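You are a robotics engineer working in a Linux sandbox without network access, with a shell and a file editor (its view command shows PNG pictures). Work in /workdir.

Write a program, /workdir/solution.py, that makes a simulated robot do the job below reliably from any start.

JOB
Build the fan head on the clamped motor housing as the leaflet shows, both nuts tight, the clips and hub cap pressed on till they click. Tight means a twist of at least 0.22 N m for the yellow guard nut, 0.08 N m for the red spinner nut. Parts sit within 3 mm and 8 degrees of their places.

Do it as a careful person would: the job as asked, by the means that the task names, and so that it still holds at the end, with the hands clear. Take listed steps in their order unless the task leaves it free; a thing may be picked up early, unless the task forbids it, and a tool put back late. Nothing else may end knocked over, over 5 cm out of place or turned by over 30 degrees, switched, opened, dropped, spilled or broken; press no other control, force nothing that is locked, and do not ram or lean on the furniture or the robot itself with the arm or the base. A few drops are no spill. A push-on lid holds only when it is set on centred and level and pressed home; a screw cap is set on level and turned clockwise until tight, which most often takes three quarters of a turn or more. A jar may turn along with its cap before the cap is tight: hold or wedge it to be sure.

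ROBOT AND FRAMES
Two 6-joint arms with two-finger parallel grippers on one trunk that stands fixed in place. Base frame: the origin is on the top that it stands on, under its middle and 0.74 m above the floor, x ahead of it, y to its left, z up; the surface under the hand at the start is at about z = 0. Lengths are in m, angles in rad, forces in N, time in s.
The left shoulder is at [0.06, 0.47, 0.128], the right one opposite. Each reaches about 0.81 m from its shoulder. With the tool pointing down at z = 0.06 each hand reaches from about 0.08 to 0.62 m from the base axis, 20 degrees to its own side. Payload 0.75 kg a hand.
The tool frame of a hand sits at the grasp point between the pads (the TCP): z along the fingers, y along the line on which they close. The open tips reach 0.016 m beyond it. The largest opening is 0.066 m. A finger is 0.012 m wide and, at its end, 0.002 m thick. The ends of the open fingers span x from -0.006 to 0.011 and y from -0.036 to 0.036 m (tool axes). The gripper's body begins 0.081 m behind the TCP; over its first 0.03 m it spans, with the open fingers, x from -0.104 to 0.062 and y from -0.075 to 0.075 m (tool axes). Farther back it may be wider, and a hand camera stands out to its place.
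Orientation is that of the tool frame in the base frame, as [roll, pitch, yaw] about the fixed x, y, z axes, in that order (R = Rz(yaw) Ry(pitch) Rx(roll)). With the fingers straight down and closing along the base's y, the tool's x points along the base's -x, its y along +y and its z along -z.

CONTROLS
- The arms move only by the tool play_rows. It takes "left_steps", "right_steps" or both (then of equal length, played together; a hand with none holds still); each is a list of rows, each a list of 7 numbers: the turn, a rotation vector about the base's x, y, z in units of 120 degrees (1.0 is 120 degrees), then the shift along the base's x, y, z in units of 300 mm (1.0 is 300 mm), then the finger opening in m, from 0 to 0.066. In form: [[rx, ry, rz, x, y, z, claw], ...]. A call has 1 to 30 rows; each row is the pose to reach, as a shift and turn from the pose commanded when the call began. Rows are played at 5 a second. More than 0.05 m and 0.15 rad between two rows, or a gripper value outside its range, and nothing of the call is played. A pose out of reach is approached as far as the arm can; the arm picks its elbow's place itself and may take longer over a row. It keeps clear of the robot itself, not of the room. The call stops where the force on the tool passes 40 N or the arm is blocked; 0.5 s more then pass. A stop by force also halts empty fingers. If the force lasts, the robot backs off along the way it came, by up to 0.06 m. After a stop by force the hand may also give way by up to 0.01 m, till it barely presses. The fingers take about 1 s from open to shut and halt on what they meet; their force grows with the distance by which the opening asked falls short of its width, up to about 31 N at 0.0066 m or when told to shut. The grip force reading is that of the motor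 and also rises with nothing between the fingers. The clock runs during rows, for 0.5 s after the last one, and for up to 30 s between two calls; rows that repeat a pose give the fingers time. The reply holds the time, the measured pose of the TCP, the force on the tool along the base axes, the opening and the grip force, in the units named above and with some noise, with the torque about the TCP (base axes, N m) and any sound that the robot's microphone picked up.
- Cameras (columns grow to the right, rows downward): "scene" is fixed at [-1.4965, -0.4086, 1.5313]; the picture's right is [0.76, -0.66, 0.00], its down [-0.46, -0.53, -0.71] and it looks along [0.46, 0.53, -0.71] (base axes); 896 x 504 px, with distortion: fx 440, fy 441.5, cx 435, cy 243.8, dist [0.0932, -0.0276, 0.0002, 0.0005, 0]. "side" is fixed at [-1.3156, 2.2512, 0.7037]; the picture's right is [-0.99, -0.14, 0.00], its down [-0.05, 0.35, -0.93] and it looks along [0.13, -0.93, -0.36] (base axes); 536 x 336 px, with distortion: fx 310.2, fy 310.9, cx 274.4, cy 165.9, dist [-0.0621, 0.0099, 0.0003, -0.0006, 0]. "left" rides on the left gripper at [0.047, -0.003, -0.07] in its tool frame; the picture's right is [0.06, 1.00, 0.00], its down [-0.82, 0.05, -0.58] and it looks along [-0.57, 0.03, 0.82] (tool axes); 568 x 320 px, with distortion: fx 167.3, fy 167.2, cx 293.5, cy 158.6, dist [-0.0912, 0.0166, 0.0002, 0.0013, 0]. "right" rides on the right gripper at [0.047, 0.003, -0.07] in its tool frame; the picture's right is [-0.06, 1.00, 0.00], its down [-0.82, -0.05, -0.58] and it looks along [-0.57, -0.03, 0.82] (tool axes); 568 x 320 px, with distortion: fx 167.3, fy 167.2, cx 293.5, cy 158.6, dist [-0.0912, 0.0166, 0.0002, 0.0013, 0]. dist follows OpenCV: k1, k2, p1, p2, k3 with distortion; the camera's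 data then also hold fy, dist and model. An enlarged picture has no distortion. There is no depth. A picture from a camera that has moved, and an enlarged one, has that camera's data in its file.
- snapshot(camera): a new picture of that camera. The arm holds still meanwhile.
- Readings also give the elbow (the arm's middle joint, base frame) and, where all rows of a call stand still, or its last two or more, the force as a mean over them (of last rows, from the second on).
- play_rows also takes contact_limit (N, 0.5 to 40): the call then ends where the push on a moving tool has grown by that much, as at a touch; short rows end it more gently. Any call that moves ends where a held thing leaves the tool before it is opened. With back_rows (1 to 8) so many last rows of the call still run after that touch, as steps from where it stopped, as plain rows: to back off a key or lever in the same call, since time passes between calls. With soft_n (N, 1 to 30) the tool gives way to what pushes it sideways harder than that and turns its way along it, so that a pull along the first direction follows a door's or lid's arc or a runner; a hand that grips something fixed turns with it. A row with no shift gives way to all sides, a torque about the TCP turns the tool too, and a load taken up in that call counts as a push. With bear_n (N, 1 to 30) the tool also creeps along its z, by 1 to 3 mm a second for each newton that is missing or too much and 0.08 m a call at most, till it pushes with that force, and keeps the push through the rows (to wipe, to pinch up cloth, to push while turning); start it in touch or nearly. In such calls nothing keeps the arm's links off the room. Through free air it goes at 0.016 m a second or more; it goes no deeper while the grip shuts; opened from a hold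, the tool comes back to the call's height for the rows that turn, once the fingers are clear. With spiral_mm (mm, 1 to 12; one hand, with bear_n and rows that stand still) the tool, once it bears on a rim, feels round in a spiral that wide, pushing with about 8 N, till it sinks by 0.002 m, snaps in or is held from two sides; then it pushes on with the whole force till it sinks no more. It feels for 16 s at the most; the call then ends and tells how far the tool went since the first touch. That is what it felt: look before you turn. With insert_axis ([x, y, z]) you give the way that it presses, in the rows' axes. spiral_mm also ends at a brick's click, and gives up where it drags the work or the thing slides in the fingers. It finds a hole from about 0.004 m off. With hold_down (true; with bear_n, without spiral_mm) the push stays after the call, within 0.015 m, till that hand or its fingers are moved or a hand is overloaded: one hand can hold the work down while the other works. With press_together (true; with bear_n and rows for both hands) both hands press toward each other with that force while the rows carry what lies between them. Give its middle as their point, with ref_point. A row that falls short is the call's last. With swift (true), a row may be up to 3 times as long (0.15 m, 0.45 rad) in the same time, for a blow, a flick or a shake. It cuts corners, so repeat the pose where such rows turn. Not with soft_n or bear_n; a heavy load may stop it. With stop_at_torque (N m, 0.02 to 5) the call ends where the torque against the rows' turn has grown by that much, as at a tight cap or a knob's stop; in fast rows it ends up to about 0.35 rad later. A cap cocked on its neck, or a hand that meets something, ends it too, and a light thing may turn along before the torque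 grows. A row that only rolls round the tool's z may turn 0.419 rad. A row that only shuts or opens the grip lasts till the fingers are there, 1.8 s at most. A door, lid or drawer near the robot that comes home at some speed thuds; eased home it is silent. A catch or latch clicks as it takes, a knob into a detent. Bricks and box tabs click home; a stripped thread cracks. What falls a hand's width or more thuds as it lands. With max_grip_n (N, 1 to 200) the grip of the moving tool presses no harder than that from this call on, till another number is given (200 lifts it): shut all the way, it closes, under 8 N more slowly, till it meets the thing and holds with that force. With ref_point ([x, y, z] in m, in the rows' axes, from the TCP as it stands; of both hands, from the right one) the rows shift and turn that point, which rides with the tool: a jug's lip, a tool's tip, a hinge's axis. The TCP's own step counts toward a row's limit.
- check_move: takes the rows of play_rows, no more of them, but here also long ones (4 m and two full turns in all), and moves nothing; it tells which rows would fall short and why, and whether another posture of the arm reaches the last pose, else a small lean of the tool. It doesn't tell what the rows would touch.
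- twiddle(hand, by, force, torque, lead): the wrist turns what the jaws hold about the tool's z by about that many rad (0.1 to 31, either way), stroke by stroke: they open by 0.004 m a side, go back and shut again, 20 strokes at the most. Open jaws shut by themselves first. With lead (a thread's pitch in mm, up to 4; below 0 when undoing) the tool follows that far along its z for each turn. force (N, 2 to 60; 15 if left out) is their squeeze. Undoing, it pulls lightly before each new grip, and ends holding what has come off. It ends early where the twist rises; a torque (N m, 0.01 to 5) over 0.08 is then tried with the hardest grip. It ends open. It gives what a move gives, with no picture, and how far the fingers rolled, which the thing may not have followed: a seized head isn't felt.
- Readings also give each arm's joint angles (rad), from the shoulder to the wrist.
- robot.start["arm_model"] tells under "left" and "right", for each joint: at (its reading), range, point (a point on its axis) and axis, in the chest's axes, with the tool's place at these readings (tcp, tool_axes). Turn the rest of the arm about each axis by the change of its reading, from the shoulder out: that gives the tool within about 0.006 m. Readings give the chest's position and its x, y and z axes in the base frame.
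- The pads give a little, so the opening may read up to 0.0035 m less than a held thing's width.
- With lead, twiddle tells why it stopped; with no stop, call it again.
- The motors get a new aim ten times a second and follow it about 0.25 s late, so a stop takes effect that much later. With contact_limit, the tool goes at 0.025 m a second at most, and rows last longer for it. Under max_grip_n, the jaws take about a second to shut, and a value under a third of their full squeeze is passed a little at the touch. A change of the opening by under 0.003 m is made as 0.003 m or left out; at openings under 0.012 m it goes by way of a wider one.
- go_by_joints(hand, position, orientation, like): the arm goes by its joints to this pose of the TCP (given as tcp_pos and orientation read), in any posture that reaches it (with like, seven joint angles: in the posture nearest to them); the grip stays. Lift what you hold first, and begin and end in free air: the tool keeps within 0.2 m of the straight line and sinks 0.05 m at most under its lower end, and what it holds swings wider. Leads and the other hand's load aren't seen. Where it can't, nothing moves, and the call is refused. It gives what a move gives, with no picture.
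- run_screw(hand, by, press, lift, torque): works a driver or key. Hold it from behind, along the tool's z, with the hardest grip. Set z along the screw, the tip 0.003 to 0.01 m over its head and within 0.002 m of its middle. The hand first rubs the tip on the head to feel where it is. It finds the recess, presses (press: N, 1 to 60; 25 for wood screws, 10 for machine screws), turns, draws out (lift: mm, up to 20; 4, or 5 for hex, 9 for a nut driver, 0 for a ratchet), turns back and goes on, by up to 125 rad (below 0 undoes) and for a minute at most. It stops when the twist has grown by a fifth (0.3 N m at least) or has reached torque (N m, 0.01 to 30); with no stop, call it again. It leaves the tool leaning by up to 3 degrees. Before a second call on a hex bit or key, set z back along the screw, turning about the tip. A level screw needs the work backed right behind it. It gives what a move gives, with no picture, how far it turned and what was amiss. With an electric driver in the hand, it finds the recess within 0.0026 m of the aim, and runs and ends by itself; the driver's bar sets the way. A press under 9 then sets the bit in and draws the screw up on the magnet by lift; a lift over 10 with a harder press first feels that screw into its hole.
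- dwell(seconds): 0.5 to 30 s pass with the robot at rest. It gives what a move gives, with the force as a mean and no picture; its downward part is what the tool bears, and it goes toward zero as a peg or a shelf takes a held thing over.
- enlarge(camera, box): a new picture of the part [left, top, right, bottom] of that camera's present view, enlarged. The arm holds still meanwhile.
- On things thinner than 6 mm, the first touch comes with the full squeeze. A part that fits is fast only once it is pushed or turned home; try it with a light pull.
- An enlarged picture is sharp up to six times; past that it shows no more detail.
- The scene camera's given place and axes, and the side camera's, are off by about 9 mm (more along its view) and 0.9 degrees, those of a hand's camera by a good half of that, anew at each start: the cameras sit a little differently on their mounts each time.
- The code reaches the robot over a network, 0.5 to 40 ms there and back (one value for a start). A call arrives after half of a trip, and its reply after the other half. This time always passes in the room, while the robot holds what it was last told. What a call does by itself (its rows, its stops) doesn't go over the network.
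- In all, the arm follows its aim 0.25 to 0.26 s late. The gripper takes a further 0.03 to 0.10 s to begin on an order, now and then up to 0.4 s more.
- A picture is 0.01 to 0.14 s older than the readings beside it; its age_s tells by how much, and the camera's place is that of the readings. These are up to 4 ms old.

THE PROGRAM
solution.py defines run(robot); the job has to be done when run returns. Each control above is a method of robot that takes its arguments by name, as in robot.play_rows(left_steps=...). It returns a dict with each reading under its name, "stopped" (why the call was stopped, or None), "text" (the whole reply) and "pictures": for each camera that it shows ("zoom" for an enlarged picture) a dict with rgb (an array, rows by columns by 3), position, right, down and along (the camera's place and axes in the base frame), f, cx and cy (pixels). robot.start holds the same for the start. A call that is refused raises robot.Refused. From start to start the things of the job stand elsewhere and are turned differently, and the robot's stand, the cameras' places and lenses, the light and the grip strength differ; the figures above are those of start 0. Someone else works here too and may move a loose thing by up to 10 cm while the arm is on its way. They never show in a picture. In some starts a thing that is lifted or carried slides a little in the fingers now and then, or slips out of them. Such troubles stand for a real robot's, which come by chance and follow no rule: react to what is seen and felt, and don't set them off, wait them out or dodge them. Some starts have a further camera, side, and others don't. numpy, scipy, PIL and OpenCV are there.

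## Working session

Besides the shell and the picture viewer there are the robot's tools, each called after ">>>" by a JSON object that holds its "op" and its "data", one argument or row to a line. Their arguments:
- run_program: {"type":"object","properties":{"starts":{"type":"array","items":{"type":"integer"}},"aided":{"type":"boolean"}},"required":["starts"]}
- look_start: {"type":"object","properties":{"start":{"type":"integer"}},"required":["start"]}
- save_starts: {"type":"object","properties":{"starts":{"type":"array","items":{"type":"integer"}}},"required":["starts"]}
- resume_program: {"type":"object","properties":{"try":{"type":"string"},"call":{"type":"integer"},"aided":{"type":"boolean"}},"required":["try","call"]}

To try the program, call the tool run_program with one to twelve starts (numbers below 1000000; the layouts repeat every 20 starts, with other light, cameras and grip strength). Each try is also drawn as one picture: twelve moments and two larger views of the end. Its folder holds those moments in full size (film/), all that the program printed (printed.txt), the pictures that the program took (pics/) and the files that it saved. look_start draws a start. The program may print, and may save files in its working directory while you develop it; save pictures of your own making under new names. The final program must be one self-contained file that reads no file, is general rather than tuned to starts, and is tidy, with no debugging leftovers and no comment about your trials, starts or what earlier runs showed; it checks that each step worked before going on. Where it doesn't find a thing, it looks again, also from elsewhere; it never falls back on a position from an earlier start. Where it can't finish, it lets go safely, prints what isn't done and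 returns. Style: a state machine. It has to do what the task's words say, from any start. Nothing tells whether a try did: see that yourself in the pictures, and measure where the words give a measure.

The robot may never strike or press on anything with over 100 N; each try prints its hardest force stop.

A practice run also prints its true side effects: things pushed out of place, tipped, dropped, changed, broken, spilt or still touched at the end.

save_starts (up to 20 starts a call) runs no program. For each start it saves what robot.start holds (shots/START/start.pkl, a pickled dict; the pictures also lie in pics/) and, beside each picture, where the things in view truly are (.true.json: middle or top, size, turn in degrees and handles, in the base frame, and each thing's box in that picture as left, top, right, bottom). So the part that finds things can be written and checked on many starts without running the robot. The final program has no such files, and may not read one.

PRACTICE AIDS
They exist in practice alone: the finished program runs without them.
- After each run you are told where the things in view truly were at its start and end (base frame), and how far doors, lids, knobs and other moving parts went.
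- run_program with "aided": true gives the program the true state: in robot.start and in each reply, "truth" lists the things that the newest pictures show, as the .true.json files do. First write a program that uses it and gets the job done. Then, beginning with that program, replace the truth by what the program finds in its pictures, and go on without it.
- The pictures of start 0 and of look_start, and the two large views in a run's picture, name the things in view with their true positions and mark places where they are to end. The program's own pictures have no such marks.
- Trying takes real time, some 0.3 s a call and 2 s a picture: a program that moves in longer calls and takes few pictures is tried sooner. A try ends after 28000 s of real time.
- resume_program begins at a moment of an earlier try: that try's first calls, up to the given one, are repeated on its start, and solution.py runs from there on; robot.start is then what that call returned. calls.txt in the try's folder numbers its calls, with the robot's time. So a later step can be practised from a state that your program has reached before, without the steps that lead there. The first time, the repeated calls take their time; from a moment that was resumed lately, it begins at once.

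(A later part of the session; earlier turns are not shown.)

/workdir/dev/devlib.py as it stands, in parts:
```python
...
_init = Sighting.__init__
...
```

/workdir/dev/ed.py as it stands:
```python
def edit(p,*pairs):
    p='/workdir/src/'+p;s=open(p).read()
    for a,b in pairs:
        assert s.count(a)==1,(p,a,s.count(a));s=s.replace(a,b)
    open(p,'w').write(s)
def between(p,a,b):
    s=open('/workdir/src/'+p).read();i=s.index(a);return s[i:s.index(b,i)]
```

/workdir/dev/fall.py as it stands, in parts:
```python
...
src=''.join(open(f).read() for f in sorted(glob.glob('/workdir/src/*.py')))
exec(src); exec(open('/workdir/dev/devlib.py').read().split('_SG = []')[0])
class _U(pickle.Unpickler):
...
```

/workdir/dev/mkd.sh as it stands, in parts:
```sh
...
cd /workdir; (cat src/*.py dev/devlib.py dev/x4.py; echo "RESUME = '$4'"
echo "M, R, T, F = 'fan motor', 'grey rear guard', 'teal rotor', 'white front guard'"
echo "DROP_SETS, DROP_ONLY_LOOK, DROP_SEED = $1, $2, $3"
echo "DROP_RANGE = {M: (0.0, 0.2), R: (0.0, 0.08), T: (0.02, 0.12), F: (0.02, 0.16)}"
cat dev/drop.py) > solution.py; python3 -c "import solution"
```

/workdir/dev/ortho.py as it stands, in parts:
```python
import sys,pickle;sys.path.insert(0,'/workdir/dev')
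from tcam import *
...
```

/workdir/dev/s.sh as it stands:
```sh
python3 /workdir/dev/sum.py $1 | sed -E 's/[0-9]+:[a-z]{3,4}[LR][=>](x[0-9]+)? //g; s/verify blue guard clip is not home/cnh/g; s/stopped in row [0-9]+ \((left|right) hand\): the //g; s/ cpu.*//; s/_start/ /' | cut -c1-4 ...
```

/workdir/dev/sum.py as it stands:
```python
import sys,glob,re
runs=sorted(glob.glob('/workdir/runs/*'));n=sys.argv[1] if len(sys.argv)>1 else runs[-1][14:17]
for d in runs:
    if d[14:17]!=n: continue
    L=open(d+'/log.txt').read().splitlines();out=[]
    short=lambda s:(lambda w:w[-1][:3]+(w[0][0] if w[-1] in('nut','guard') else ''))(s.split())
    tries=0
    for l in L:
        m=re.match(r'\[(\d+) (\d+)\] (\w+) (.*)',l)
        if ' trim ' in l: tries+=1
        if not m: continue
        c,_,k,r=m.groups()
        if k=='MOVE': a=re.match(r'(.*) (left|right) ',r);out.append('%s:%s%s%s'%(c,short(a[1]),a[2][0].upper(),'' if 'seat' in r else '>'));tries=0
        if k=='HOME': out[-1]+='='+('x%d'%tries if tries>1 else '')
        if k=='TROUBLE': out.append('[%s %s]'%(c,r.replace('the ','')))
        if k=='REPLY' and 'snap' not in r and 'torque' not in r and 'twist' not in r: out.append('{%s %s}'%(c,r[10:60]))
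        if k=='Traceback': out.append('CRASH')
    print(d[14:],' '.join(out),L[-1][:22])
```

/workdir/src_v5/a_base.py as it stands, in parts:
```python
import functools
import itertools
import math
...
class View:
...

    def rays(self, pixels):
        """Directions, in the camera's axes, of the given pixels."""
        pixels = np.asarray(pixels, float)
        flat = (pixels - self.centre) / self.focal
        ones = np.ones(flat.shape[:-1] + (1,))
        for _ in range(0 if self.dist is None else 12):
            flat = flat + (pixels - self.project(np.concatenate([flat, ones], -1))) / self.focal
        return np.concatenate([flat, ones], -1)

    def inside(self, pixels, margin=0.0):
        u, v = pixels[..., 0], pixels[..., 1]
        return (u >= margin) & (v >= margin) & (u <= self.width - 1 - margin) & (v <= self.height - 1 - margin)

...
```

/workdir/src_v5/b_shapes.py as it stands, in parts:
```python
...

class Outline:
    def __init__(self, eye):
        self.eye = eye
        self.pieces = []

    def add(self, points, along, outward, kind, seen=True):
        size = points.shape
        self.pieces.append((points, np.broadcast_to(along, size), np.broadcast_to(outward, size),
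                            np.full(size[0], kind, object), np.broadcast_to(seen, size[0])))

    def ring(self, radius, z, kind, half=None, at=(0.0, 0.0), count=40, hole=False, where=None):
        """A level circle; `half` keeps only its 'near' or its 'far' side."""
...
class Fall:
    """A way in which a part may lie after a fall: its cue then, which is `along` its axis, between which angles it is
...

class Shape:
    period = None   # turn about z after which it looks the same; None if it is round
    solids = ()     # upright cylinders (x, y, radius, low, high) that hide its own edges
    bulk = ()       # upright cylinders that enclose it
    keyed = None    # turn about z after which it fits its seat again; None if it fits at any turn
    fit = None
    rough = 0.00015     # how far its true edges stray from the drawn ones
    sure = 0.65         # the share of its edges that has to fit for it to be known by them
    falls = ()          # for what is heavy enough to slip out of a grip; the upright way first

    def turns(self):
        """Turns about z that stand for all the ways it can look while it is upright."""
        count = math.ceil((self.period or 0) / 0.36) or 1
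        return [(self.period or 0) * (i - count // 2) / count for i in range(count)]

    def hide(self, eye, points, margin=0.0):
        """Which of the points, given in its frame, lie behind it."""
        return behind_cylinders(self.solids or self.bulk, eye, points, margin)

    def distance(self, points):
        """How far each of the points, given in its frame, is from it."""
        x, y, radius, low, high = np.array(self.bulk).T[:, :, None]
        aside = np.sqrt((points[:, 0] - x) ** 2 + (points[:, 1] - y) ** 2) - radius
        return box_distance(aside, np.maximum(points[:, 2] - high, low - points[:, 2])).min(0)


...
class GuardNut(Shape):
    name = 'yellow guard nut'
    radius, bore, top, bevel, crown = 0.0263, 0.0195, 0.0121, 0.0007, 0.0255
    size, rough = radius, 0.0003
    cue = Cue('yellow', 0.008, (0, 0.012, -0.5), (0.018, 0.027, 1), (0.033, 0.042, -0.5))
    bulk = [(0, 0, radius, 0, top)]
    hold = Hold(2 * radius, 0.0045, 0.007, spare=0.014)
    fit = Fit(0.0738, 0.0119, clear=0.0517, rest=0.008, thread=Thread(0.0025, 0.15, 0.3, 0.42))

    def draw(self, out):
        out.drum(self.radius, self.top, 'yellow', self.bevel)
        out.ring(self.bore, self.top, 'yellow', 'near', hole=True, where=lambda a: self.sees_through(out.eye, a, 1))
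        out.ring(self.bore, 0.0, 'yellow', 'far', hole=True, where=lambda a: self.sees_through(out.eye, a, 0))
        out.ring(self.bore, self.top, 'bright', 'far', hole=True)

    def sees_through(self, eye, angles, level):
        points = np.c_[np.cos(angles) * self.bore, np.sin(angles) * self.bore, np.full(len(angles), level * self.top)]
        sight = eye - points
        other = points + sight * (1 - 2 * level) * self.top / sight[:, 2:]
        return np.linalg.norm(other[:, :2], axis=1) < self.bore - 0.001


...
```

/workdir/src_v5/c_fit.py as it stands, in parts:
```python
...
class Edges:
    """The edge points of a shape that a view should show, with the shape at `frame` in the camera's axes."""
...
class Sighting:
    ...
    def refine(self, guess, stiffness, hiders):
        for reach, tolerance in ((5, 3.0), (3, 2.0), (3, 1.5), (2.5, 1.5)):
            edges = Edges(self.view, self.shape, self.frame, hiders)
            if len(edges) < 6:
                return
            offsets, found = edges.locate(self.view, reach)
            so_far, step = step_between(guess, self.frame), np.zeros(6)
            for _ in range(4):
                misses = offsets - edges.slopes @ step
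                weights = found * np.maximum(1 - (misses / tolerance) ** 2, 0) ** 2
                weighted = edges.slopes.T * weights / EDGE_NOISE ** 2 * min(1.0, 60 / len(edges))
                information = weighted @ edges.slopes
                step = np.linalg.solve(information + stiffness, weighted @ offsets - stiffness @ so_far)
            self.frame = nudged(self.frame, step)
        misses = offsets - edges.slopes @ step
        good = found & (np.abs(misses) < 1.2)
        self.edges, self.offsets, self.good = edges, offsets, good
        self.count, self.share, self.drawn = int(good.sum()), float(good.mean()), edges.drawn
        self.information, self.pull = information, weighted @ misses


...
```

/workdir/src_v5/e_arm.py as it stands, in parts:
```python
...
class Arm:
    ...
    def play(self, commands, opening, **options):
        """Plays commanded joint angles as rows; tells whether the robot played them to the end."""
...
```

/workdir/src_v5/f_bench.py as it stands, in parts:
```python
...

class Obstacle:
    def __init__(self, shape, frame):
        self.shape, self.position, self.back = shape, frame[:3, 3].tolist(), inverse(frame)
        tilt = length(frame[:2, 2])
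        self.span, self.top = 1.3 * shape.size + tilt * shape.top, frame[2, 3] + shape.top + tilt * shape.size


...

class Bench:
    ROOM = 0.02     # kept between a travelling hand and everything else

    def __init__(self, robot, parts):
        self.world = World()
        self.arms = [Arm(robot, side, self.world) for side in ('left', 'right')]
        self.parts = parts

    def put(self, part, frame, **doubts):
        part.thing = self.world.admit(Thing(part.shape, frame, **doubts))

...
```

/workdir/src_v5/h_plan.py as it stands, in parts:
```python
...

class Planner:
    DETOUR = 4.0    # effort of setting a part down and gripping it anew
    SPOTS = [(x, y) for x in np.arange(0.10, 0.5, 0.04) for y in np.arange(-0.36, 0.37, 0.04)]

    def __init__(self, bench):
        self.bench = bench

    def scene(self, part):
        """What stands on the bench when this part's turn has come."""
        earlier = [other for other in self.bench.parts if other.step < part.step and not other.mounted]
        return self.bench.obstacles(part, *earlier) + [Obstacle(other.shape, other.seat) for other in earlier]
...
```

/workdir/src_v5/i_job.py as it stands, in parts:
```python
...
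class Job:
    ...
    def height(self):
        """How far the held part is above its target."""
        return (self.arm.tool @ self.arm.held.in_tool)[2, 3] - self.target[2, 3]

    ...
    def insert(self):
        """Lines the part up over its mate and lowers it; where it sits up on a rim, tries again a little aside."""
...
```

```bash
cd /workdir && sh dev/s.sh 057; grep -n -B22 -A14 "TROUBLE verify the grey" runs/057_start163/log.txt | cut -c1-170
```

```text
057 160 228:rotL [231 approach teal rotor is not where it was] [531 917]
057 161 328:guawR {344 held thing left} [344 carry right arm was stopped on its way] 476:cliR [509 cnh] [559 1040]
057 162 481:cliR {514 force on the to} [518 cnh] [577 1059]
057 163 108:guagL [136 verify grey rear guard is not where it was left] [578 1103]
057 164 [527 982]
057 165 [515 936]
057 166 410:cliL [444 cnh] 467:cliL [499 cnh] [586 1068]
057 167 418:cliR {456 force on the to} [460 cnh] [513 940]
057 168 151:nutyR {162 held thing lef} [162 carry right arm was stopped on its way] 471:cliR [503 cnh] [559 999]
057 169 404:cliR [438 cnh] 489:cliR [524 cnh] [566 1040]
057 170 [469 875]
057 171 363:cliL [402 cnh] 459:cliR [491 cnh] [576 1020]
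119-[116 169] STATE lift grey rear guard
120-[117 172]   glide  miss [ 0.9  0.1 -1.2] [-1.1  1.3 -2.8] F [ 1.1 -5.4 -0.3] w 5.1
121-[118 172] regard grey rear guard 0.23 0.59 n 60/225 moved [ -8.   -0.4 -32.7 -73.4 328.2  14.1]
122-[118 172]   held [ 5.4 83.8 67.8] [  -6.8  334.3 -942.4]
123-[118 172] STATE carry grey rear guard
124-[120 177] regard grey rear guard 0.55 0.61 n 65/225 moved [ -0.1   0.8  -3.   -6.8 -17.9  13.5]
125-[120 177]   held [ 6.3 82.9 70.7] [   3.9  319.3 -947.6]
126-[120 177] STATE insert grey rear guard
127-[121 180]   glide h 17.3 miss [-1.2  1.3 -2.9] [5.  7.6 1.6] F [-0.5 -0.7 -1.6] w 5.1
128-[122 180] regard grey rear guard 0.50 0.50 n 53/225 moved [-0.6 -0.5  2.2  5.5 29.4 -5.7]
129-[123 180] look motor housing 0.60 n 38/88 moved [ 0.6 -0.3  0.4  1.5  1.5 -0.6]
130-[126 185]   trim h 21.0 miss [-0.4 -0.3  2.3] [1.9 0.8 0.4] F [ 0.5  2.1 -2.5]
131-[127 187]   glide h 14.2 miss [-0.8  0.4 -1.2] [3.1 5.2 5.6] F [ 0.3 -5.1  0.6] w 5.1
132-[128 189]   glide h 9.3 miss [ 0.6 -0.4  0.3] [-0.7 -1.9  2.1] F [ 1.4 -9.3  3.6] w 5.1
133-[129 191]   glide h 0.5 miss [0.1 0.2 0.3] [-0.4 -3.6  0.6] F [-0.2  3.5 -2.5] w 5.3
134-[129 191] STATE release grey rear guard
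135-[130 192]   fingers 12.1
136-[131 195]   glide  miss [ 0.1 -0.9 -1.3] [1.3 0.4 5.4] F [  2.4 -11.2   3.5] w 12.1
137-[131 195] STATE verify grey rear guard
138-[132 195] look grey rear guard 0.28 n 32/225 moved [ -0.2   1.6   1.1 -17.3  29.8  10.6]
139-[134 199] look grey rear guard 0.21 n 40/232 moved [  0.    0.2   1.   -1.6 -33.9  -4.6]
140-[136 203] look grey rear guard 0.19 n 36/232 moved [ 0.  -1.   1.5 21.5  4.   1.2]
141:[136 203] TROUBLE verify the grey rear guard is not where it was left
142-[136 203] STATE recover grey rear guard
143-[137 204]   push 0  F [ 3.1 -4.2  0.7] at [307.7  49.  189.9]  w 65.8
144-[138 205]   fingers 65.8
145-[139 207]   glide  miss [ 0.9 -0.4 -0.2] [-0.4  1.6  1.5] F [ 1.5 -3.5  0.7] w 65.8
146-[139 207] STATE choose 
147-[141 210] near grey rear guard [303.8  30.8  98. ] 0.90 191/232 mid [286.1  32.4  99.7] z [-33.    0.1  94.4] 13s
148-[143 227] near grey rear guard [286.8  32.4  97.9] 0.92 193/232 mid [286.6  31.6  99.7] z [-32.8   0.   94.5] 14s
149-[145 245] near grey rear guard [287.2  31.6  97.8] 0.93 194/232 mid [286.2  32.2  99.5] z [-32.6   0.4  94.5] 14s
150-[145 245] MOVE grey rear guard left effort 0.5 from [293.6  32.   78.8] to seat lean 0.15 
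151-[145 245] STATE approach grey rear guard
152-[147 264] look grey rear guard 0.92 0.90 0.86 n 193/232 moved [-0.4 -0.4  0.1  2.5 -1.4  0.3]
153-[148 267]   glide  miss [-0.2 -0.1  0.6] [-0.7 -2.3 -2.7] F [ 1.  -2.2  0.8] w 16.1
154-[149 267] look grey rear guard 0.65 n 49/232 moved [ 0.1 -0.5 -0.2 -0.  -1.6  0.9]
155-[149 267] STATE grasp grey rear guard
```

```bash
cd /workdir && cat src/*.py > /tmp/final.py && python3 - <<'E'
import ast,re,collections
s=open('/tmp/final.py').read(); t=ast.parse(s)
loads=collections.Counter(); defs=[]
for n in ast.walk(t):
    if isinstance(n,ast.Name) and isinstance(n.ctx,ast.Load): loads[n.id]+=1
    if isinstance(n,ast.Attribute) and isinstance(n.ctx,ast.Load): loads[n.attr]+=1
    if isinstance(n,(ast.FunctionDef,ast.ClassDef)): defs.append((n.name,n.lineno))
    if isinstance(n,ast.Name) and isinstance(n.ctx,ast.Store): defs.append((n.id,n.lineno))
    if isinstance(n,ast.Attribute) and isinstance(n.ctx,ast.Store): defs.append((n.attr,n.lineno))
print([d for d in defs if not loads[d[0]] and not d[0].startswith('_')])
# unused args and locals
for f in ast.walk(t):
    if isinstance(f,ast.FunctionDef):
        used={n.id for n in ast.walk(f) if isinstance(n,ast.Name) and isinstance(n.ctx,ast.Load)}
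        st={n.id for n in ast.walk(f) if isinstance(n,ast.Name) and isinstance(n.ctx,ast.Store)}|{a.arg for a in f.args.args}
        u=st-used-{'self','_'}
        if u: print(f.name,f.lineno,u)
print(max(map(len,s.splitlines())), sum(len(l)>140 for l in s.splitlines()), sum(len(l)>130 for l in s.splitlines()), sum(len(l)>120 for l in s.splitlines()))
E
python3 -m pyflakes /tmp/final.py 2>&1 | head -3; sed -n 1,60p dev/devlib.py
```

```text
[('rays', 174)]
145 3 18 50
python3.13: No module named pyflakes

# ================= development helpers (not in the final program)
import pickle, os, sys, time, traceback, io
np.set_printoptions(precision=1, suppress=True, linewidth=200)
def log(*a):
    with open('log.txt', 'a') as f: print('[%d %.0f]' % (ROBOT.n, ROBOT.t), *a, file=f)
class Proxy:
    def __init__(s, robot): s.r = robot; s.n = 0; s.t = 0; s.start = robot.start; s.Refused = robot.Refused; s.last = robot.start
    def __getattr__(s, name):
        f = getattr(s.r, name)
        def call(**k):
            s.n += 1; r = f(**k); s.t = r.get('time', s.t)
            if name == 'play_rows': s.last = r
            if r.get('stopped') or r.get('heard') or any('out of reach' in k for k in r): log('REPLY', name, r.get('stopped'), r.get('heard'), [k for k in r if 'out of reach' in k])
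            return r
        return call
def overlay(sg):
    v = sg.view; a = np.ascontiguousarray(v.rgb.clip(0, 255).astype(np.uint8)[:, :, ::-1])
    if hasattr(sg, 'edges'):
        for p, g in zip(v.project(apply(sg.frame, sg.edges.points)), sg.good):
            cv2.circle(a, tuple(int(round(x * 16)) for x in p), 16, (0, 255, 0) if g else (255, 0, 255), -1, cv2.LINE_AA, 4)
    a = np.ascontiguousarray(a[::-1, ::-1]); cv2.putText(a, '%.2f %d/%d' % (sg.share, sg.count, sg.drawn), (3, 310), 0, 0.6, (0, 255, 255), 1)
    return a
def rawpic(view): return dict(rgb=view.rgb.astype(np.uint8), f=view.focal[0], fy=view.focal[1], cx=view.centre[0], cy=view.centre[1], dist=view.dist)
_SG = []
_init = Sighting.__init__
def _logged(s, view, shape, guess, spread, hiders=()):
    _init(s, view, shape, guess, spread, hiders); s.guess, s.spread = guess, spread; _SG.append(s)
Sighting.__init__ = _logged
def _flush(eyes, arm, what):
    if not _SG: log(what, 'nothing to see'); return
    s = max(_SG, key=lambda s: s.share * s.count); view = s.view; tag = '%03d_%s' % (ROBOT.n, s.shape.name.split()[-1] + s.shape.name[0])
    cv2.imwrite('s' + tag + '.jpg', overlay(s))
    pic = rawpic(view); pic['rgb'] = cv2.imencode('.png', pic['rgb'])[1]
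    pickle.dump(dict(pic=pic, guesses=[(x.guess, x.spread) for x in _SG], frame=s.frame, name=s.shape.name, opening=view.opening, mount=view.calibration.mount, tool=view.calibration.tool(view.angles),
                     others=[(p.shape.name, p.thing.frame) for p in eyes.bench.parts if p.thing], held=arm.held and (arm.held.shape.name, arm.held.in_camera)), open('s' + tag + '.pkl', 'wb'))
    log(what, s.shape.name, ' '.join('%.2f' % x.share for x in _SG[:8]), 'n %d/%d' % (s.count, s.drawn), 'moved', step_between(s.guess, s.frame) * 1e3); _SG.clear()
_sight = Eyes.sight
def _lsight(s, arm, part, guesses):
    r = _sight(s, arm, part, guesses); _flush(s, arm, sys._getframe(1).f_code.co_name); return r
Eyes.sight = _lsight
_laf = Eyes.sight_fingers
def _llaf(s, arm):
    r = _laf(s, arm); _flush(s, arm, 'fingers'); return r
Eyes.sight_fingers = _llaf
_chart = Chart.__init__
def _lchart(s, view, cue, height, hiders):
    _chart(s, view, cue, height, hiders)
    if not hasattr(view, 'saved'):
        view.saved = 1; cv2.imwrite('p%03d_all.jpg' % ROBOT.n, view.rgb[::-1, ::-1, ::-1].astype(np.uint8))
        pickle.dump(dict(pic=rawpic(view), camera=view.camera, mount=view.calibration.mount), open('p%03d_all.pkl' % ROBOT.n, 'wb'))
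Chart.__init__ = _lchart
def shot(arm, tag, box=None):
    v = arm.picture(box); cv2.imwrite('p%03d_%s.jpg' % (ROBOT.n, tag), v.rgb[::-1, ::-1, ::-1].astype(np.uint8)); return v
class _P(pickle.Pickler):
    def persistent_id(s, o):
        if o is ROBOT: return 'robot'
        if isinstance(o, type) and globals().get(o.__name__) is o: return 'c' + o.__name__
class _U(pickle.Unpickler):
    def persistent_load(s, p): return ROBOT if p == 'robot' else globals()[p[1:]]
```

```bash
cd /workdir && python3 - <<'E'
import sys; sys.path.insert(0,'/workdir/dev')
from ed import *
edit('a_base.py',
(between('a_base.py','    def rays(','    def inside('),''),
('import functools\n','''"""Builds the fan head: motor, rear guard, guard nut, rotor, spinner nut, front guard, four clips and hub cap.

The hand cameras find each thing by its colour and measure it by fitting its outline to enlarged pictures. All these
sightings together also calibrate the arms, whose readings are off by more than the parts have play. A planner picks arm
and grip for each part, and the state machine `Job` takes it, puts it on, fastens it and checks each of these steps.
Lengths are in m, angles in rad, forces in N, twists in N m; a frame or pose is a 4 x 4 matrix.
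"""
import functools
'''))
edit('c_fit.py',("        self.edges, self.offsets, self.good = edges, offsets, good\n",""))
edit('b_shapes.py',
("(0.033, 0.042, -0.5))\n","(0.033, 0.042, -0.5))\n    falls = [Fall(cue, 0.0, 0.6)]\n"),
("class Outline:\n","class Outline:\n    \"\"\"The edge points that an eye sees of a shape, with their directions along and across the edge.\"\"\"\n\n"),
("class Shape:\n","class Shape:\n    \"\"\"A kind of thing; `size` is how far it reaches out from its axis, `top` its height.\"\"\"\n"))
edit('f_bench.py',
("class Obstacle:\n","class Obstacle:\n    \"\"\"A shape at a frame, to be kept clear of.\"\"\"\n\n"),
("class Bench:\n","class Bench:\n    \"\"\"The parts and the two arms among them.\"\"\"\n"))
edit('h_plan.py',("class Planner:\n","class Planner:\n    \"\"\"Chooses the next move: straight to a seat, or by way of a free place on the bench.\"\"\"\n"))
s=open('/workdir/dev/devlib.py').read()
s=s.replace("_SG = []\n","""_SG = []
_LAST = []
_locate = Edges.locate
def _llocate(e, view, reach):
    r = _locate(e, view, reach); _LAST[:] = [(e, *r)]; return r
Edges.locate = _llocate
""").replace("    _init(s, view, shape, guess, spread, hiders); s.guess","    _LAST.clear(); _init(s, view, shape, guess, spread, hiders)\n    if _LAST and s.count: s.edges, s.offsets, found = _LAST[0]; s.good = found & (np.abs(s.offsets) < 1.4)\n    s.guess")
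open('/workdir/dev/devlib.py','w').write(s)
s=open('/workdir/dev/mkd.sh').read()
s=s.replace("M, R, T, F = 'fan motor',","Y, M, R, T, F = 'yellow guard nut', 'fan motor',").replace("{M: (0.0","{Y: (0.0, 0.13), M: (0.0")
open('/workdir/dev/mkd.sh','w').write(s)
E
cat src/*.py | awk 'length>130{print NR": "$0}'; sh dev/mkd.sh "[[Y]]" False 3
```

```text
312:         return self.least - 0.3 < math.acos(np.clip(frame[2, 2], -1, 1)) < self.most + 0.3 and apply(frame, self.pivot)[2] > -0.005
376:     solids = ([(0, 0, 0.034, 0.045, 0.071), (0, 0, 0.032, 0.015, 0.045), (0, 0, 0.0185, 0.073, 0.086), (0.040, 0, 0.018, 0.030, 0.058)]
651:     bulk = [(0, 0, 0.016, 0, top), (0, 0, 0.036, 0, 0.1), (0, 0, 0.053, 0, 0.045), (0.06, 0.47, 0.07, 0, 0.15), (0.06, -0.47, 0.07, 0, 0.15)]
871:         return Sighting(view, shape, frame @ inverse(pivot), scale ** 2 * carry_step(pivot) @ spread @ carry_step(pivot).T, hiders)
1128:         """How far the wrist is from the shoulder, how far the upper arm swings out behind it, and the forearm in the tool's axes."""
1141:         if not 0.19 < reach < self.REACH or behind > self.BEHIND + 0.02 or not self.BEND[0] < math.acos(forearm[2]) < self.BEND[1]:
1147:         return (max(0, reach - 0.56) / 0.03) ** 2 + (max(0, 0.3 - reach) / 0.1) ** 2 + (max(0, behind) / 0.03) ** 2 + 0.08 * roll ** 2
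1173:             yield [self.eased(tool) for tool in [first] + [tool for leg in zip(corners, corners[1:]) for tool in self.sweep(*leg)]]
1298:         """Bears down harder and harder till something clicks, or the tool skids or is down at `floor`; tells whether it clicked."""
1312:         return self.play([self.command(self.angles + change * i / count, ways) for i in range(1, count + 1)], self.opening, **options)
1449:         self.put(part, nudged(thing.anchor, thing.value), base=thing.base, shift=0.003, spin=0.05, rise=thing.sigma[2], tilt=thing.sigma[3])
1655:             sightings = self.sight(arm, part, [self.world.expect_at(arm.lens, frame, 0.002 + 0.06 * shape.size, 0.1) for frame in frames])
1674:                     rated.append((score - 4 * length(place - part.last_seen[:2]) ** 2 - 0.03 * rise / part.shape.size, fall, point))
1707:             checks = [Sighting(fit.view, shape, *self.world.expect(fit.view, part.thing), self.hiders(arm, fit.view, part)) for fit in fits[1:]]
1769:         for part, height, swing in ((guard, 0.15, 0), (housing, 0.12, -0.9), (housing, 0.08, 0.9), (guard, 0.11, 1.2), (guard, 0.11, -1.2)):
1824:         gap = min(clearance(points + UP * 0.002, self.obstacles), points[self.hull[:, 2] < -0.02, 2].min(), 10 * points[:, 2].min())
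2120:         self.bench.travel(arm, self.move.short_of_grip(self.move.depth or 0.035 + max(proud, 0.4 * shape.size)), shape.hold.opening)
2230:             ran_free = arm.roll(sense * self.STROKE, thread.pitch * abs(sense * self.STROKE - start) / (2 * math.pi), stop_at_torque=thread.snug)
```

>>> {"op": "run_program", "data": {
  "starts": [172,173,174,175,176,177]
}}

```text
start 172: the program ran to its end; ended at 971 s after 505 calls; force stops 0; side effects: none; picture: runs/058_start172/film.png
truly, at the start (base frame, m): fan motor middle [0.454, -0.064, 0.039], turned 60.0 degrees; grey rear guard middle [0.209, 0.134, 0.022], turned 171.0 degrees; teal rotor middle [0.519, 0.248, 0.01], turned 62.0 degrees; white front guard middle [0.178, -0.19, 0.026], turned -99.0 degrees; yellow guard nut middle [0.317, 0.325, 0.007], turned 152.0 degrees; red spinner nut middle [0.484, 0.097, 0.008], turned 134.0 degrees; teal hub cap middle [0.434, -0.24, 0.007], turned -138.0 degrees; blue guard clip middle [0.382, -0.305, 0.007], turned 130.0 degrees; blue guard clip middle [0.21, -0.406, 0.007], turned 113.0 degrees; blue guard clip middle [0.367, -0.23, 0.007], turned 87.0 degrees; blue guard clip middle [0.431, 0.07, 0.007], turned -72.0 degrees; leaflet middle [0.634, -0.14, 0.133], turned -90.0 degrees
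truly, at the end (base frame, m): grey rear guard middle [0.31, -0.021, 0.092], turned 180.0 degrees; teal rotor middle [0.317, -0.021, 0.106], turned 24.0 degrees; white front guard middle [0.311, -0.021, 0.127], turned 0.0 degrees; yellow guard nut middle [0.31, -0.02, 0.081], turned 171.0 degrees; red spinner nut middle [0.31, -0.02, 0.124], turned 42.0 degrees; teal hub cap middle [0.311, -0.021, 0.148], turned -108.0 degrees; blue guard clip middle [0.386, -0.097, 0.112], turned 55.0 degrees; blue guard clip middle [0.235, -0.096, 0.112], turned 104.0 degrees; leaflet middle [0.634, -0.14, 0.133], turned -90.0 degrees
carry: the left arm was stopped on its way
verify: the blue guard clip is not home
The fan head is built.

start 173: the program ran to its end; ended at 1036 s after 561 calls; force stops 0; side effects: none; picture: runs/058_start173/film.png
truly, at the start (base frame, m): fan motor middle [0.304, -0.118, 0.039], turned -56.0 degrees; grey rear guard middle [0.109, 0.214, 0.022], turned -65.0 degrees; teal rotor middle [0.349, 0.25, 0.01], turned 87.0 degrees; white front guard middle [0.006, -0.2, 0.026], turned -131.0 degrees; yellow guard nut middle [0.251, 0.41, 0.007], turned -136.0 degrees; red spinner nut middle [0.321, -0.169, 0.008], turned 176.0 degrees; teal hub cap middle [0.235, -0.299, 0.007], turned 8.0 degrees; blue guard clip middle [0.353, -0.085, 0.007], turned 151.0 degrees; blue guard clip middle [0.309, -0.273, 0.007], turned -129.0 degrees; blue guard clip middle [0.311, -0.319, 0.007], turned 171.0 degrees; leaflet middle [0.484, -0.14, 0.133], turned -90.0 degrees
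truly, at the end (base frame, m): fan motor middle [0.16, -0.02, 0.087], turned -94.0 degrees; grey rear guard middle [0.16, -0.02, 0.092], turned -1.0 degrees; teal rotor middle [0.167, -0.018, 0.106], turned 50.0 degrees; white front guard middle [0.16, -0.02, 0.127], turned 179.0 degrees; yellow guard nut middle [0.16, -0.02, 0.081], turned -20.0 degrees; red spinner nut middle [0.16, -0.02, 0.124], turned 169.0 degrees; teal hub cap middle [0.16, -0.02, 0.148], turned 37.0 degrees; blue guard clip middle [0.234, -0.097, 0.112], turned -70.0 degrees; blue guard clip middle [0.083, -0.095, 0.112], turned 20.0 degrees; blue guard clip middle [0.236, 0.054, 0.112], turned 114.0 degrees; leaflet middle [0.484, -0.14, 0.133], turned -90.0 degrees
carry: the left arm was stopped on its way
verify: the blue guard clip is not home
The fan head is built.

start 174: the program ran to its end; ended at 1833 s after 698 calls; force stops 0; side effects: none; picture: runs/058_start174/film.png
truly, at the start (base frame, m): fan motor middle [0.611, 0.182, 0.039], turned -144.0 degrees; grey rear guard middle [0.272, 0.248, 0.022], turned -103.0 degrees; teal rotor middle [0.519, 0.405, 0.01], turned 73.0 degrees; white front guard middle [0.257, -0.195, 0.026], turned -70.0 degrees; yellow guard nut middle [0.486, 0.045, 0.007], turned -117.0 degrees; red spinner nut middle [0.465, -0.227, 0.008], turned -83.0 degrees; teal hub cap middle [0.441, -0.441, 0.007], turned -30.0 degrees; blue guard clip middle [0.419, -0.331, 0.007], turned -46.0 degrees; blue guard clip middle [0.494, -0.282, 0.007], turned -28.0 degrees; blue guard clip middle [0.555, -0.299, 0.007], turned -82.0 degrees; blue guard clip middle [0.344, -0.365, 0.007], turned -33.0 degrees; leaflet middle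 [0.681, -0.149, 0.133], turned -91.0 degrees
truly, at the end (base frame, m): 
carry: the right arm was stopped on its way
verify: the yellow guard nut is not home
verify: the yellow guard nut is not home
verify: the yellow guard nut is not home
verify: the yellow guard nut is not home
verify: the yellow guard nut is not home
verify: the yellow guard nut is not home
verify: the yellow guard nut is not home
Not mounted: yellow guard nut, teal rotor, red spinner nut, white front guard, blue guard clip, blue guard clip, blue guard clip, blue guard clip, teal hub cap

start 175: the program ran to its end; ended at 1076 s after 575 calls; force stops 0; side effects: none; picture: runs/058_start175/film.png
truly, at the start (base frame, m): fan motor middle [0.455, 0.017, 0.039], turned -98.0 degrees; grey rear guard middle [0.238, 0.252, 0.022], turned 21.0 degrees; teal rotor middle [0.512, 0.233, 0.01], turned 71.0 degrees; white front guard middle [0.211, -0.185, 0.026], turned -74.0 degrees; yellow guard nut middle [0.368, 0.429, 0.007], turned -18.0 degrees; red spinner nut middle [0.404, -0.281, 0.008], turned -86.0 degrees; teal hub cap middle [0.332, -0.424, 0.007], turned 49.0 degrees; blue guard clip middle [0.385, 0.072, 0.007], turned 11.0 degrees; blue guard clip middle [0.428, -0.099, 0.007], turned 23.0 degrees; blue guard clip middle [0.387, 0.163, 0.007], turned 178.0 degrees; blue guard clip middle [0.408, -0.234, 0.007], turned 24.0 degrees; leaflet middle [0.634, -0.09, 0.133], turned -90.0 degrees
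truly, at the end (base frame, m): fan motor middle [0.31, 0.029, 0.087], turned -94.0 degrees; grey rear guard middle [0.309, 0.03, 0.092], turned 91.0 degrees; teal rotor middle [0.318, 0.029, 0.106], turned 33.0 degrees; white front guard middle [0.309, 0.03, 0.127], turned 1.0 degrees; yellow guard nut middle [0.31, 0.03, 0.081], turned -10.0 degrees; red spinner nut middle [0.31, 0.029, 0.124], turned -58.0 degrees; teal hub cap middle [0.309, 0.03, 0.148], turned 32.0 degrees; blue guard clip middle [0.386, -0.044, 0.112], turned 23.0 degrees; blue guard clip middle [0.384, 0.107, 0.112], turned -20.0 degrees; blue guard clip middle [0.235, -0.046, 0.112], turned 21.0 degrees
carry: the left arm was stopped on its way
verify: the teal hub cap is not home
The fan head is built.

start 176: the program ran to its end; ended at 1087 s after 584 calls; force stops 0; side effects: none; picture: runs/058_start176/film.png
truly, at the start (base frame, m): fan motor middle [0.364, 0.306, 0.039], turned -113.0 degrees; grey rear guard middle [0.203, 0.284, 0.022], turned -77.0 degrees; teal rotor middle [0.448, 0.178, 0.01], turned -70.0 degrees; white front guard middle [0.232, -0.223, 0.026], turned 17.0 degrees; yellow guard nut middle [0.477, 0.382, 0.007], turned 138.0 degrees; red spinner nut middle [0.418, -0.018, 0.008], turned 141.0 degrees; teal hub cap middle [0.434, -0.318, 0.007], turned 43.0 degrees; blue guard clip middle [0.276, 0.084, 0.007], turned 78.0 degrees; blue guard clip middle [0.38, -0.178, 0.007], turned -15.0 degrees; blue guard clip middle [0.352, -0.015, 0.007], turned -147.0 degrees; blue guard clip middle [0.233, -0.409, 0.007], turned -91.0 degrees; leaflet middle [0.584, -0.14, 0.133], turned -90.0 degrees
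truly, at the end (base frame, m): fan motor middle [0.26, -0.021, 0.087], turned -86.0 degrees; grey rear guard middle [0.26, -0.02, 0.092], turned 179.0 degrees; teal rotor middle [0.254, -0.033, 0.106], turned -96.0 degrees; white front guard middle [0.259, -0.019, 0.127], turned -1.0 degrees; yellow guard nut middle [0.26, -0.02, 0.081], turned 57.0 degrees; red spinner nut middle [0.26, -0.021, 0.124], turned 72.0 degrees; teal hub cap middle [0.259, -0.019, 0.148], turned 12.0 degrees; blue guard clip middle [0.185, 0.057, 0.112], turned 49.0 degrees; blue guard clip middle [0.183, -0.094, 0.112], turned 67.0 degrees; blue guard clip middle [0.337, 0.055, 0.112], turned 74.0 degrees; blue guard clip middle [0.334, -0.097, 0.112], turned 65.0 degrees; leaflet middle [0.584, -0.14, 0.133], turned -90.0 degrees
carry: the left arm was stopped on its way
The fan head is built.

start 177: the program ran to its end; ended at 1500 s after 610 calls; force stops 0; side effects: none; picture: runs/058_start177/film.png
truly, at the start (base frame, m): fan motor middle [0.394, -0.029, 0.039], turned -106.0 degrees; grey rear guard middle [0.203, 0.115, 0.022], turned -156.0 degrees; teal rotor middle [0.508, 0.133, 0.01], turned 172.0 degrees; white front guard middle [0.055, -0.208, 0.026], turned -88.0 degrees; yellow guard nut middle [0.334, 0.302, 0.007], turned -2.0 degrees; red spinner nut middle [0.372, -0.206, 0.008], turned -132.0 degrees; teal hub cap middle [0.207, -0.488, 0.007], turned -36.0 degrees; blue guard clip middle [0.253, -0.161, 0.007], turned 133.0 degrees; blue guard clip middle [0.389, -0.098, 0.007], turned 3.0 degrees; blue guard clip middle [0.343, -0.395, 0.007], turned 148.0 degrees; blue guard clip middle [0.193, -0.339, 0.007], turned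 84.0 degrees; leaflet middle [0.534, -0.19, 0.133], turned -90.0 degrees
truly, at the end (base frame, m): fan motor middle [0.21, -0.07, 0.087], turned -91.0 degrees; grey rear guard middle [0.21, -0.07, 0.092], turned 180.0 degrees; teal rotor middle [0.508, 0.133, 0.01], turned 172.0 degrees; white front guard middle [0.055, -0.208, 0.026], turned -88.0 degrees; yellow guard nut middle [0.21, -0.069, 0.081], turned -138.0 degrees; red spinner nut middle [0.372, -0.206, 0.008], turned -132.0 degrees; teal hub cap middle [0.207, -0.488, 0.007], turned -36.0 degrees; blue guard clip middle [0.298, -0.277, 0.007], turned -92.0 degrees; blue guard clip middle [0.389, -0.098, 0.007], turned 3.0 degrees; blue guard clip middle [0.343, -0.395, 0.007], turned 148.0 degrees; leaflet middle [0.534, -0.19, 0.133], turned -90.0 degrees
carry: the right arm was stopped on its way
verify: the yellow guard nut is not home
verify: the yellow guard nut is not home
verify: the yellow guard nut is not home
verify: the yellow guard nut is not home
verify: the yellow guard nut is not home
Not mounted: yellow guard nut, teal rotor, red spinner nut, white front guard, blue guard clip, blue guard clip, blue guard clip, blue guard clip, teal hub cap
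```

```bash
cd /workdir; for s in 174 177; do echo == $s; awk '/DROP/{f=1} f' runs/058_start$s/log.txt | grep -E "DROP|near|TROUBLE|MOVE|HOME|roll|wind|look yellow" | cut -c1-220 | head -40; done
```

```text
== 174
[147 218] DROP yellow guard nut at 39 mm row 13 20
[147 218] TROUBLE carry the right arm was stopped on its way
[152 225] near yellow guard nut [364.7 -22.8  87.7] 0.18 11/95 mid [362.9 -24.9  76. ] z [-23.5 -22.1  94.7] 7s
[166 267] near yellow guard nut [235.3  24.7   3.4] 0.76 79/104 mid [234.7  23.1   5.8] z [ -0.    0.6 100. ] 9s
[168 279] near yellow guard nut [234.7  23.1   7.7] 0.77 80/104 mid [233.9  22.6   6. ] z [  0.1  -0.2 100. ] 9s
[170 294] near yellow guard nut [233.9  22.6   7.9] 0.73 74/102 mid [234.6  23.3   5.8] z [  0.6   0.5 100. ] 9s
[170 294] MOVE yellow guard nut right effort 3.6 from [234.4  22.9  -0.3] to seat lean 0.00 
[173 314] look yellow guard nut 0.72 0.72 0.74 n 78/105 moved [-0.3 -0.4 -0.2 -0.3  0.6 -0.2]
[175 316] look yellow guard nut 0.71 n 76/107 moved [-0.2 -0.  -0.1  0.4  0.5 -0.1]
[190 341]   roll True h 9.2 q 2.60 T 0.07 F [-11.  -15.9  -5.1] w 51.0
[198 366]   roll True h 4.9 q 2.59 T 0.03 F [-10.5 -16.4   0.1] w 51.3
[206 391]   roll True h 4.3 q 2.59 T 0.02 F [-5.1 -7.9 -0.3] w 51.7
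[213 414]   roll True h 2.0 q 2.59 T 0.02 F [-1.  -2.   1.3] w 51.7
[220 438]   roll True h 0.6 q 2.59 T 0.03 F [ -7.2 -12.4   0.4] w 51.3
[227 461]   roll True h -0.8 q 2.59 T 0.07 F [2.9 4.5 7.2] w 51.0
[238 491]   roll True h 1.1 q 2.59 T 0.04 F [5.8 9.5 9.9] w 51.7
[244 512]   roll True h 1.1 q 2.59 T 0.09 F [ 0.1 -0.2  5.4] w 51.7
[252 529] look yellow guard nut 0.73 n 59/105 moved [ 0.5 -0.6 -1.5  7.2 24.2  0.1]
[252 529] TROUBLE verify the yellow guard nut is not home
[255 534] MOVE yellow guard nut right effort 1.0 from [365.6 -23.   74. ] to seat lean 0.00 
[257 540] look yellow guard nut 0.71 n 57/102 moved [  0.4   0.5   0.4  -0.2 -13.6   0.1]
[259 542] look yellow guard nut 0.60 n 49/106 moved [ 0.2 -0.1  0.3  4.7 -6.   0. ]
[263 550]   roll True h 1.2 q 2.60 T -0.01 F [-4.8 -6.8  0.5] w 51.0
[271 577]   roll True h 1.6 q 2.59 T 0.09 F [-5.1 -8.2  0.9] w 51.3
[279 602]   roll True h 3.3 q 2.59 T 0.0 F [0.5 0.5 2.3] w 51.7
[287 628]   roll True h -0.4 q 2.60 T 0.02 F [-1.5 -1.9  1.3] w 51.7
[293 650]   roll True h -0.1 q 2.59 T 0.05 F [-4.1 -7.9  0.4] w 51.0
[300 673]   roll True h -0.0 q 2.59 T 0.03 F [2.  1.6 3.4] w 51.0
[307 697]   roll True h 0.3 q 2.59 T 0.01 F [4.5 4.5 3.5] w 51.7
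[316 723]   roll True h -0.2 q 2.58 T 0.05 F [10.  14.5 12.2] w 51.7
[324 741] look yellow guard nut 0.70 n 57/105 moved [  0.1   0.1  -1.5  -0.9 -19.7   0. ]
[324 741] TROUBLE verify the yellow guard nut is not home
[327 745] MOVE yellow guard nut right effort 1.0 from [365.3 -23.3  74.1] to seat lean 0.00 
[329 751] look yellow guard nut 0.66 n 53/104 moved [ 0.4 -0.5  0.2 -4.   7.4  0.2]
[331 753] look yellow guard nut 0.58 n 47/104 moved [ 0.   0.1  0.4 -5.2  9.8 -0. ]
[335 762]   roll True h 1.6 q 2.60 T 0.09 F [-5.7 -9.1  0.3] w 51.0
[344 789]   roll True h -0.7 q 2.60 T 0.04 F [ -6.9 -10.    0.8] w 51.3
[351 813]   roll True h 0.1 q 2.59 T 0.09 F [-3.2 -5.5  2.1] w 51.7
[359 838]   roll True h 0.7 q 2.59 T 0.08 F [-6.3 -9.1  0.1] w 51.7
[365 861]   roll True h -0.1 q 2.59 T 0.07 F [-4.2 -4.9  3.8] w 51.0
== 177
[183 272] DROP yellow guard nut at 62 mm row 13 22
[183 272] TROUBLE carry the right arm was stopped on its way
[188 280] near yellow guard nut [213.9 -71.3  87.6] 0.31 8/77 mid [215.7 -69.5  75.6] z [-26.3 -43.8  86. ] 5s
[210 336] near yellow guard nut [177.   31.4   7.1] 0.78 82/105 mid [176.8  31.3   5.5] z [  0.1   0.6 100. ] 8s
[212 347] near yellow guard nut [176.8  31.3   7.4] 0.79 81/102 mid [176.6  31.8   5.6] z [ -0.4   0.2 100. ] 8s
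[214 358] near yellow guard nut [176.6  31.9   7.6] 0.76 78/102 mid [176.6  31.5   6.7] z [ -0.6   0.1 100. ] 8s
[214 358] MOVE yellow guard nut left effort 8.4 from [176.6  31.5  -0.2] to [100.  80.] lean -0.45 
[216 373] look yellow guard nut 0.76 0.71 0.72 n 78/102 moved [-0.1  0.4  0.2 -1.4 -2.5  0.1]
[218 375] look yellow guard nut 0.71 n 72/102 moved [ 0.3 -0.4 -0.6  1.  -0.5 -0.2]
[234 401] look yellow guard nut 0.71 n 75/105 moved [ 0.4 -0.  -0.4  1.  -0.7 -0. ]
[234 401] MOVE yellow guard nut right effort 0.7 from [100.   77.2  -0.2] to seat lean 0.00 
[237 413] look yellow guard nut 0.80 n 72/90 moved [-0.3 -0.2  0.2 -0.6 -1.1 -0.1]
[239 415] look yellow guard nut 0.75 n 79/106 moved [-0.4 -0.2  0.  -0.4 -1.  -0.2]
[254 440]   roll True h 7.9 q 2.60 T 0.01 F [-3.5 -8.4 -1.6] w 51.2
[264 469]   roll True h 7.6 q 2.59 T 0.05 F [2.  2.6 7.6] w 51.2
[271 493]   roll True h 4.8 q 2.59 T -0.02 F [-1.3 -3.5  1.7] w 51.8
[278 517]   roll True h 3.2 q 2.59 T 0.02 F [-1.2 -4.7  0.5] w 51.5
[286 543]   roll True h 0.8 q 2.60 T -0.02 F [-1.3 -4.4  2.6] w 51.2
[294 568]   roll True h -0.6 q 2.59 T 0.0 F [-2.2 -3.8  1.9] w 51.2
[301 592]   roll True h 0.0 q 2.59 T 0.06 F [0.3 0.9 2.5] w 51.5
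[307 614]   roll True h 0.4 q 2.59 T 0.08 F [-2.1 -5.5  1.1] w 51.8
[315 632] look yellow guard nut 0.79 n 52/92 moved [ -0.2  -0.3  -1.2 -13.5 -12.5  -0. ]
[315 632] TROUBLE verify the yellow guard nut is not home
[318 636] MOVE yellow guard nut right effort 0.0 from [213.8 -70.8  74.2] to seat lean 0.00 
[320 642] look yellow guard nut 0.90 n 60/90 moved [ 0.3 -0.   0.2 -0.4 18.7 -0. ]
[322 645] look yellow guard nut 0.59 n 46/104 moved [-0.1 -0.   0.2  3.3  5.1  0. ]
[327 655]   roll True h 0.2 q 2.60 T 0.03 F [-2.  -6.1  0.3] w 51.2
[333 677]   roll True h 0.9 q 2.60 T 0.05 F [ 1.1 -1.2  6.3] w 51.8
[340 700]   roll True h -0.1 q 2.59 T 0.05 F [2.4 0.6 6.5] w 51.8
[346 723]   roll True h -0.3 q 2.59 T 0.03 F [-1.4 -3.8  4.3] w 51.2
[353 746]   roll True h 0.2 q 2.59 T 0.06 F [-2.9 -8.   0.3] w 51.2
[359 769]   roll True h 0.8 q 2.58 T 0.1 F [-2.1 -4.4  3.4] w 51.5
[365 791]   roll True h 1.3 q 2.60 T 0.02 F [-0.2 -2.8  5.1] w 51.8
[371 813]   roll True h 1.3 q 2.60 T 0.06 F [1.5 0.4 8.6] w 51.8
[379 831] look yellow guard nut 0.91 n 60/92 moved [ 1.  -0.2 -1.1  7.4 32.3  0. ]
[379 831] TROUBLE verify the yellow guard nut is not home
[382 836] MOVE yellow guard nut right effort 0.0 from [214.5 -71.   74.2] to seat lean 0.00 
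[384 842] look yellow guard nut 0.75 n 51/91 moved [ 0.1 -0.1  0.  10.7 -9.7 -0. ]
[386 845] look yellow guard nut 0.68 n 54/106 moved [ 0.1 -0.1 -0.1  6.6 -1.5 -0. ]
[390 854]   roll True h 1.0 q 2.60 T 0.02 F [-0.3 -0.8  2.9] w 51.2
```

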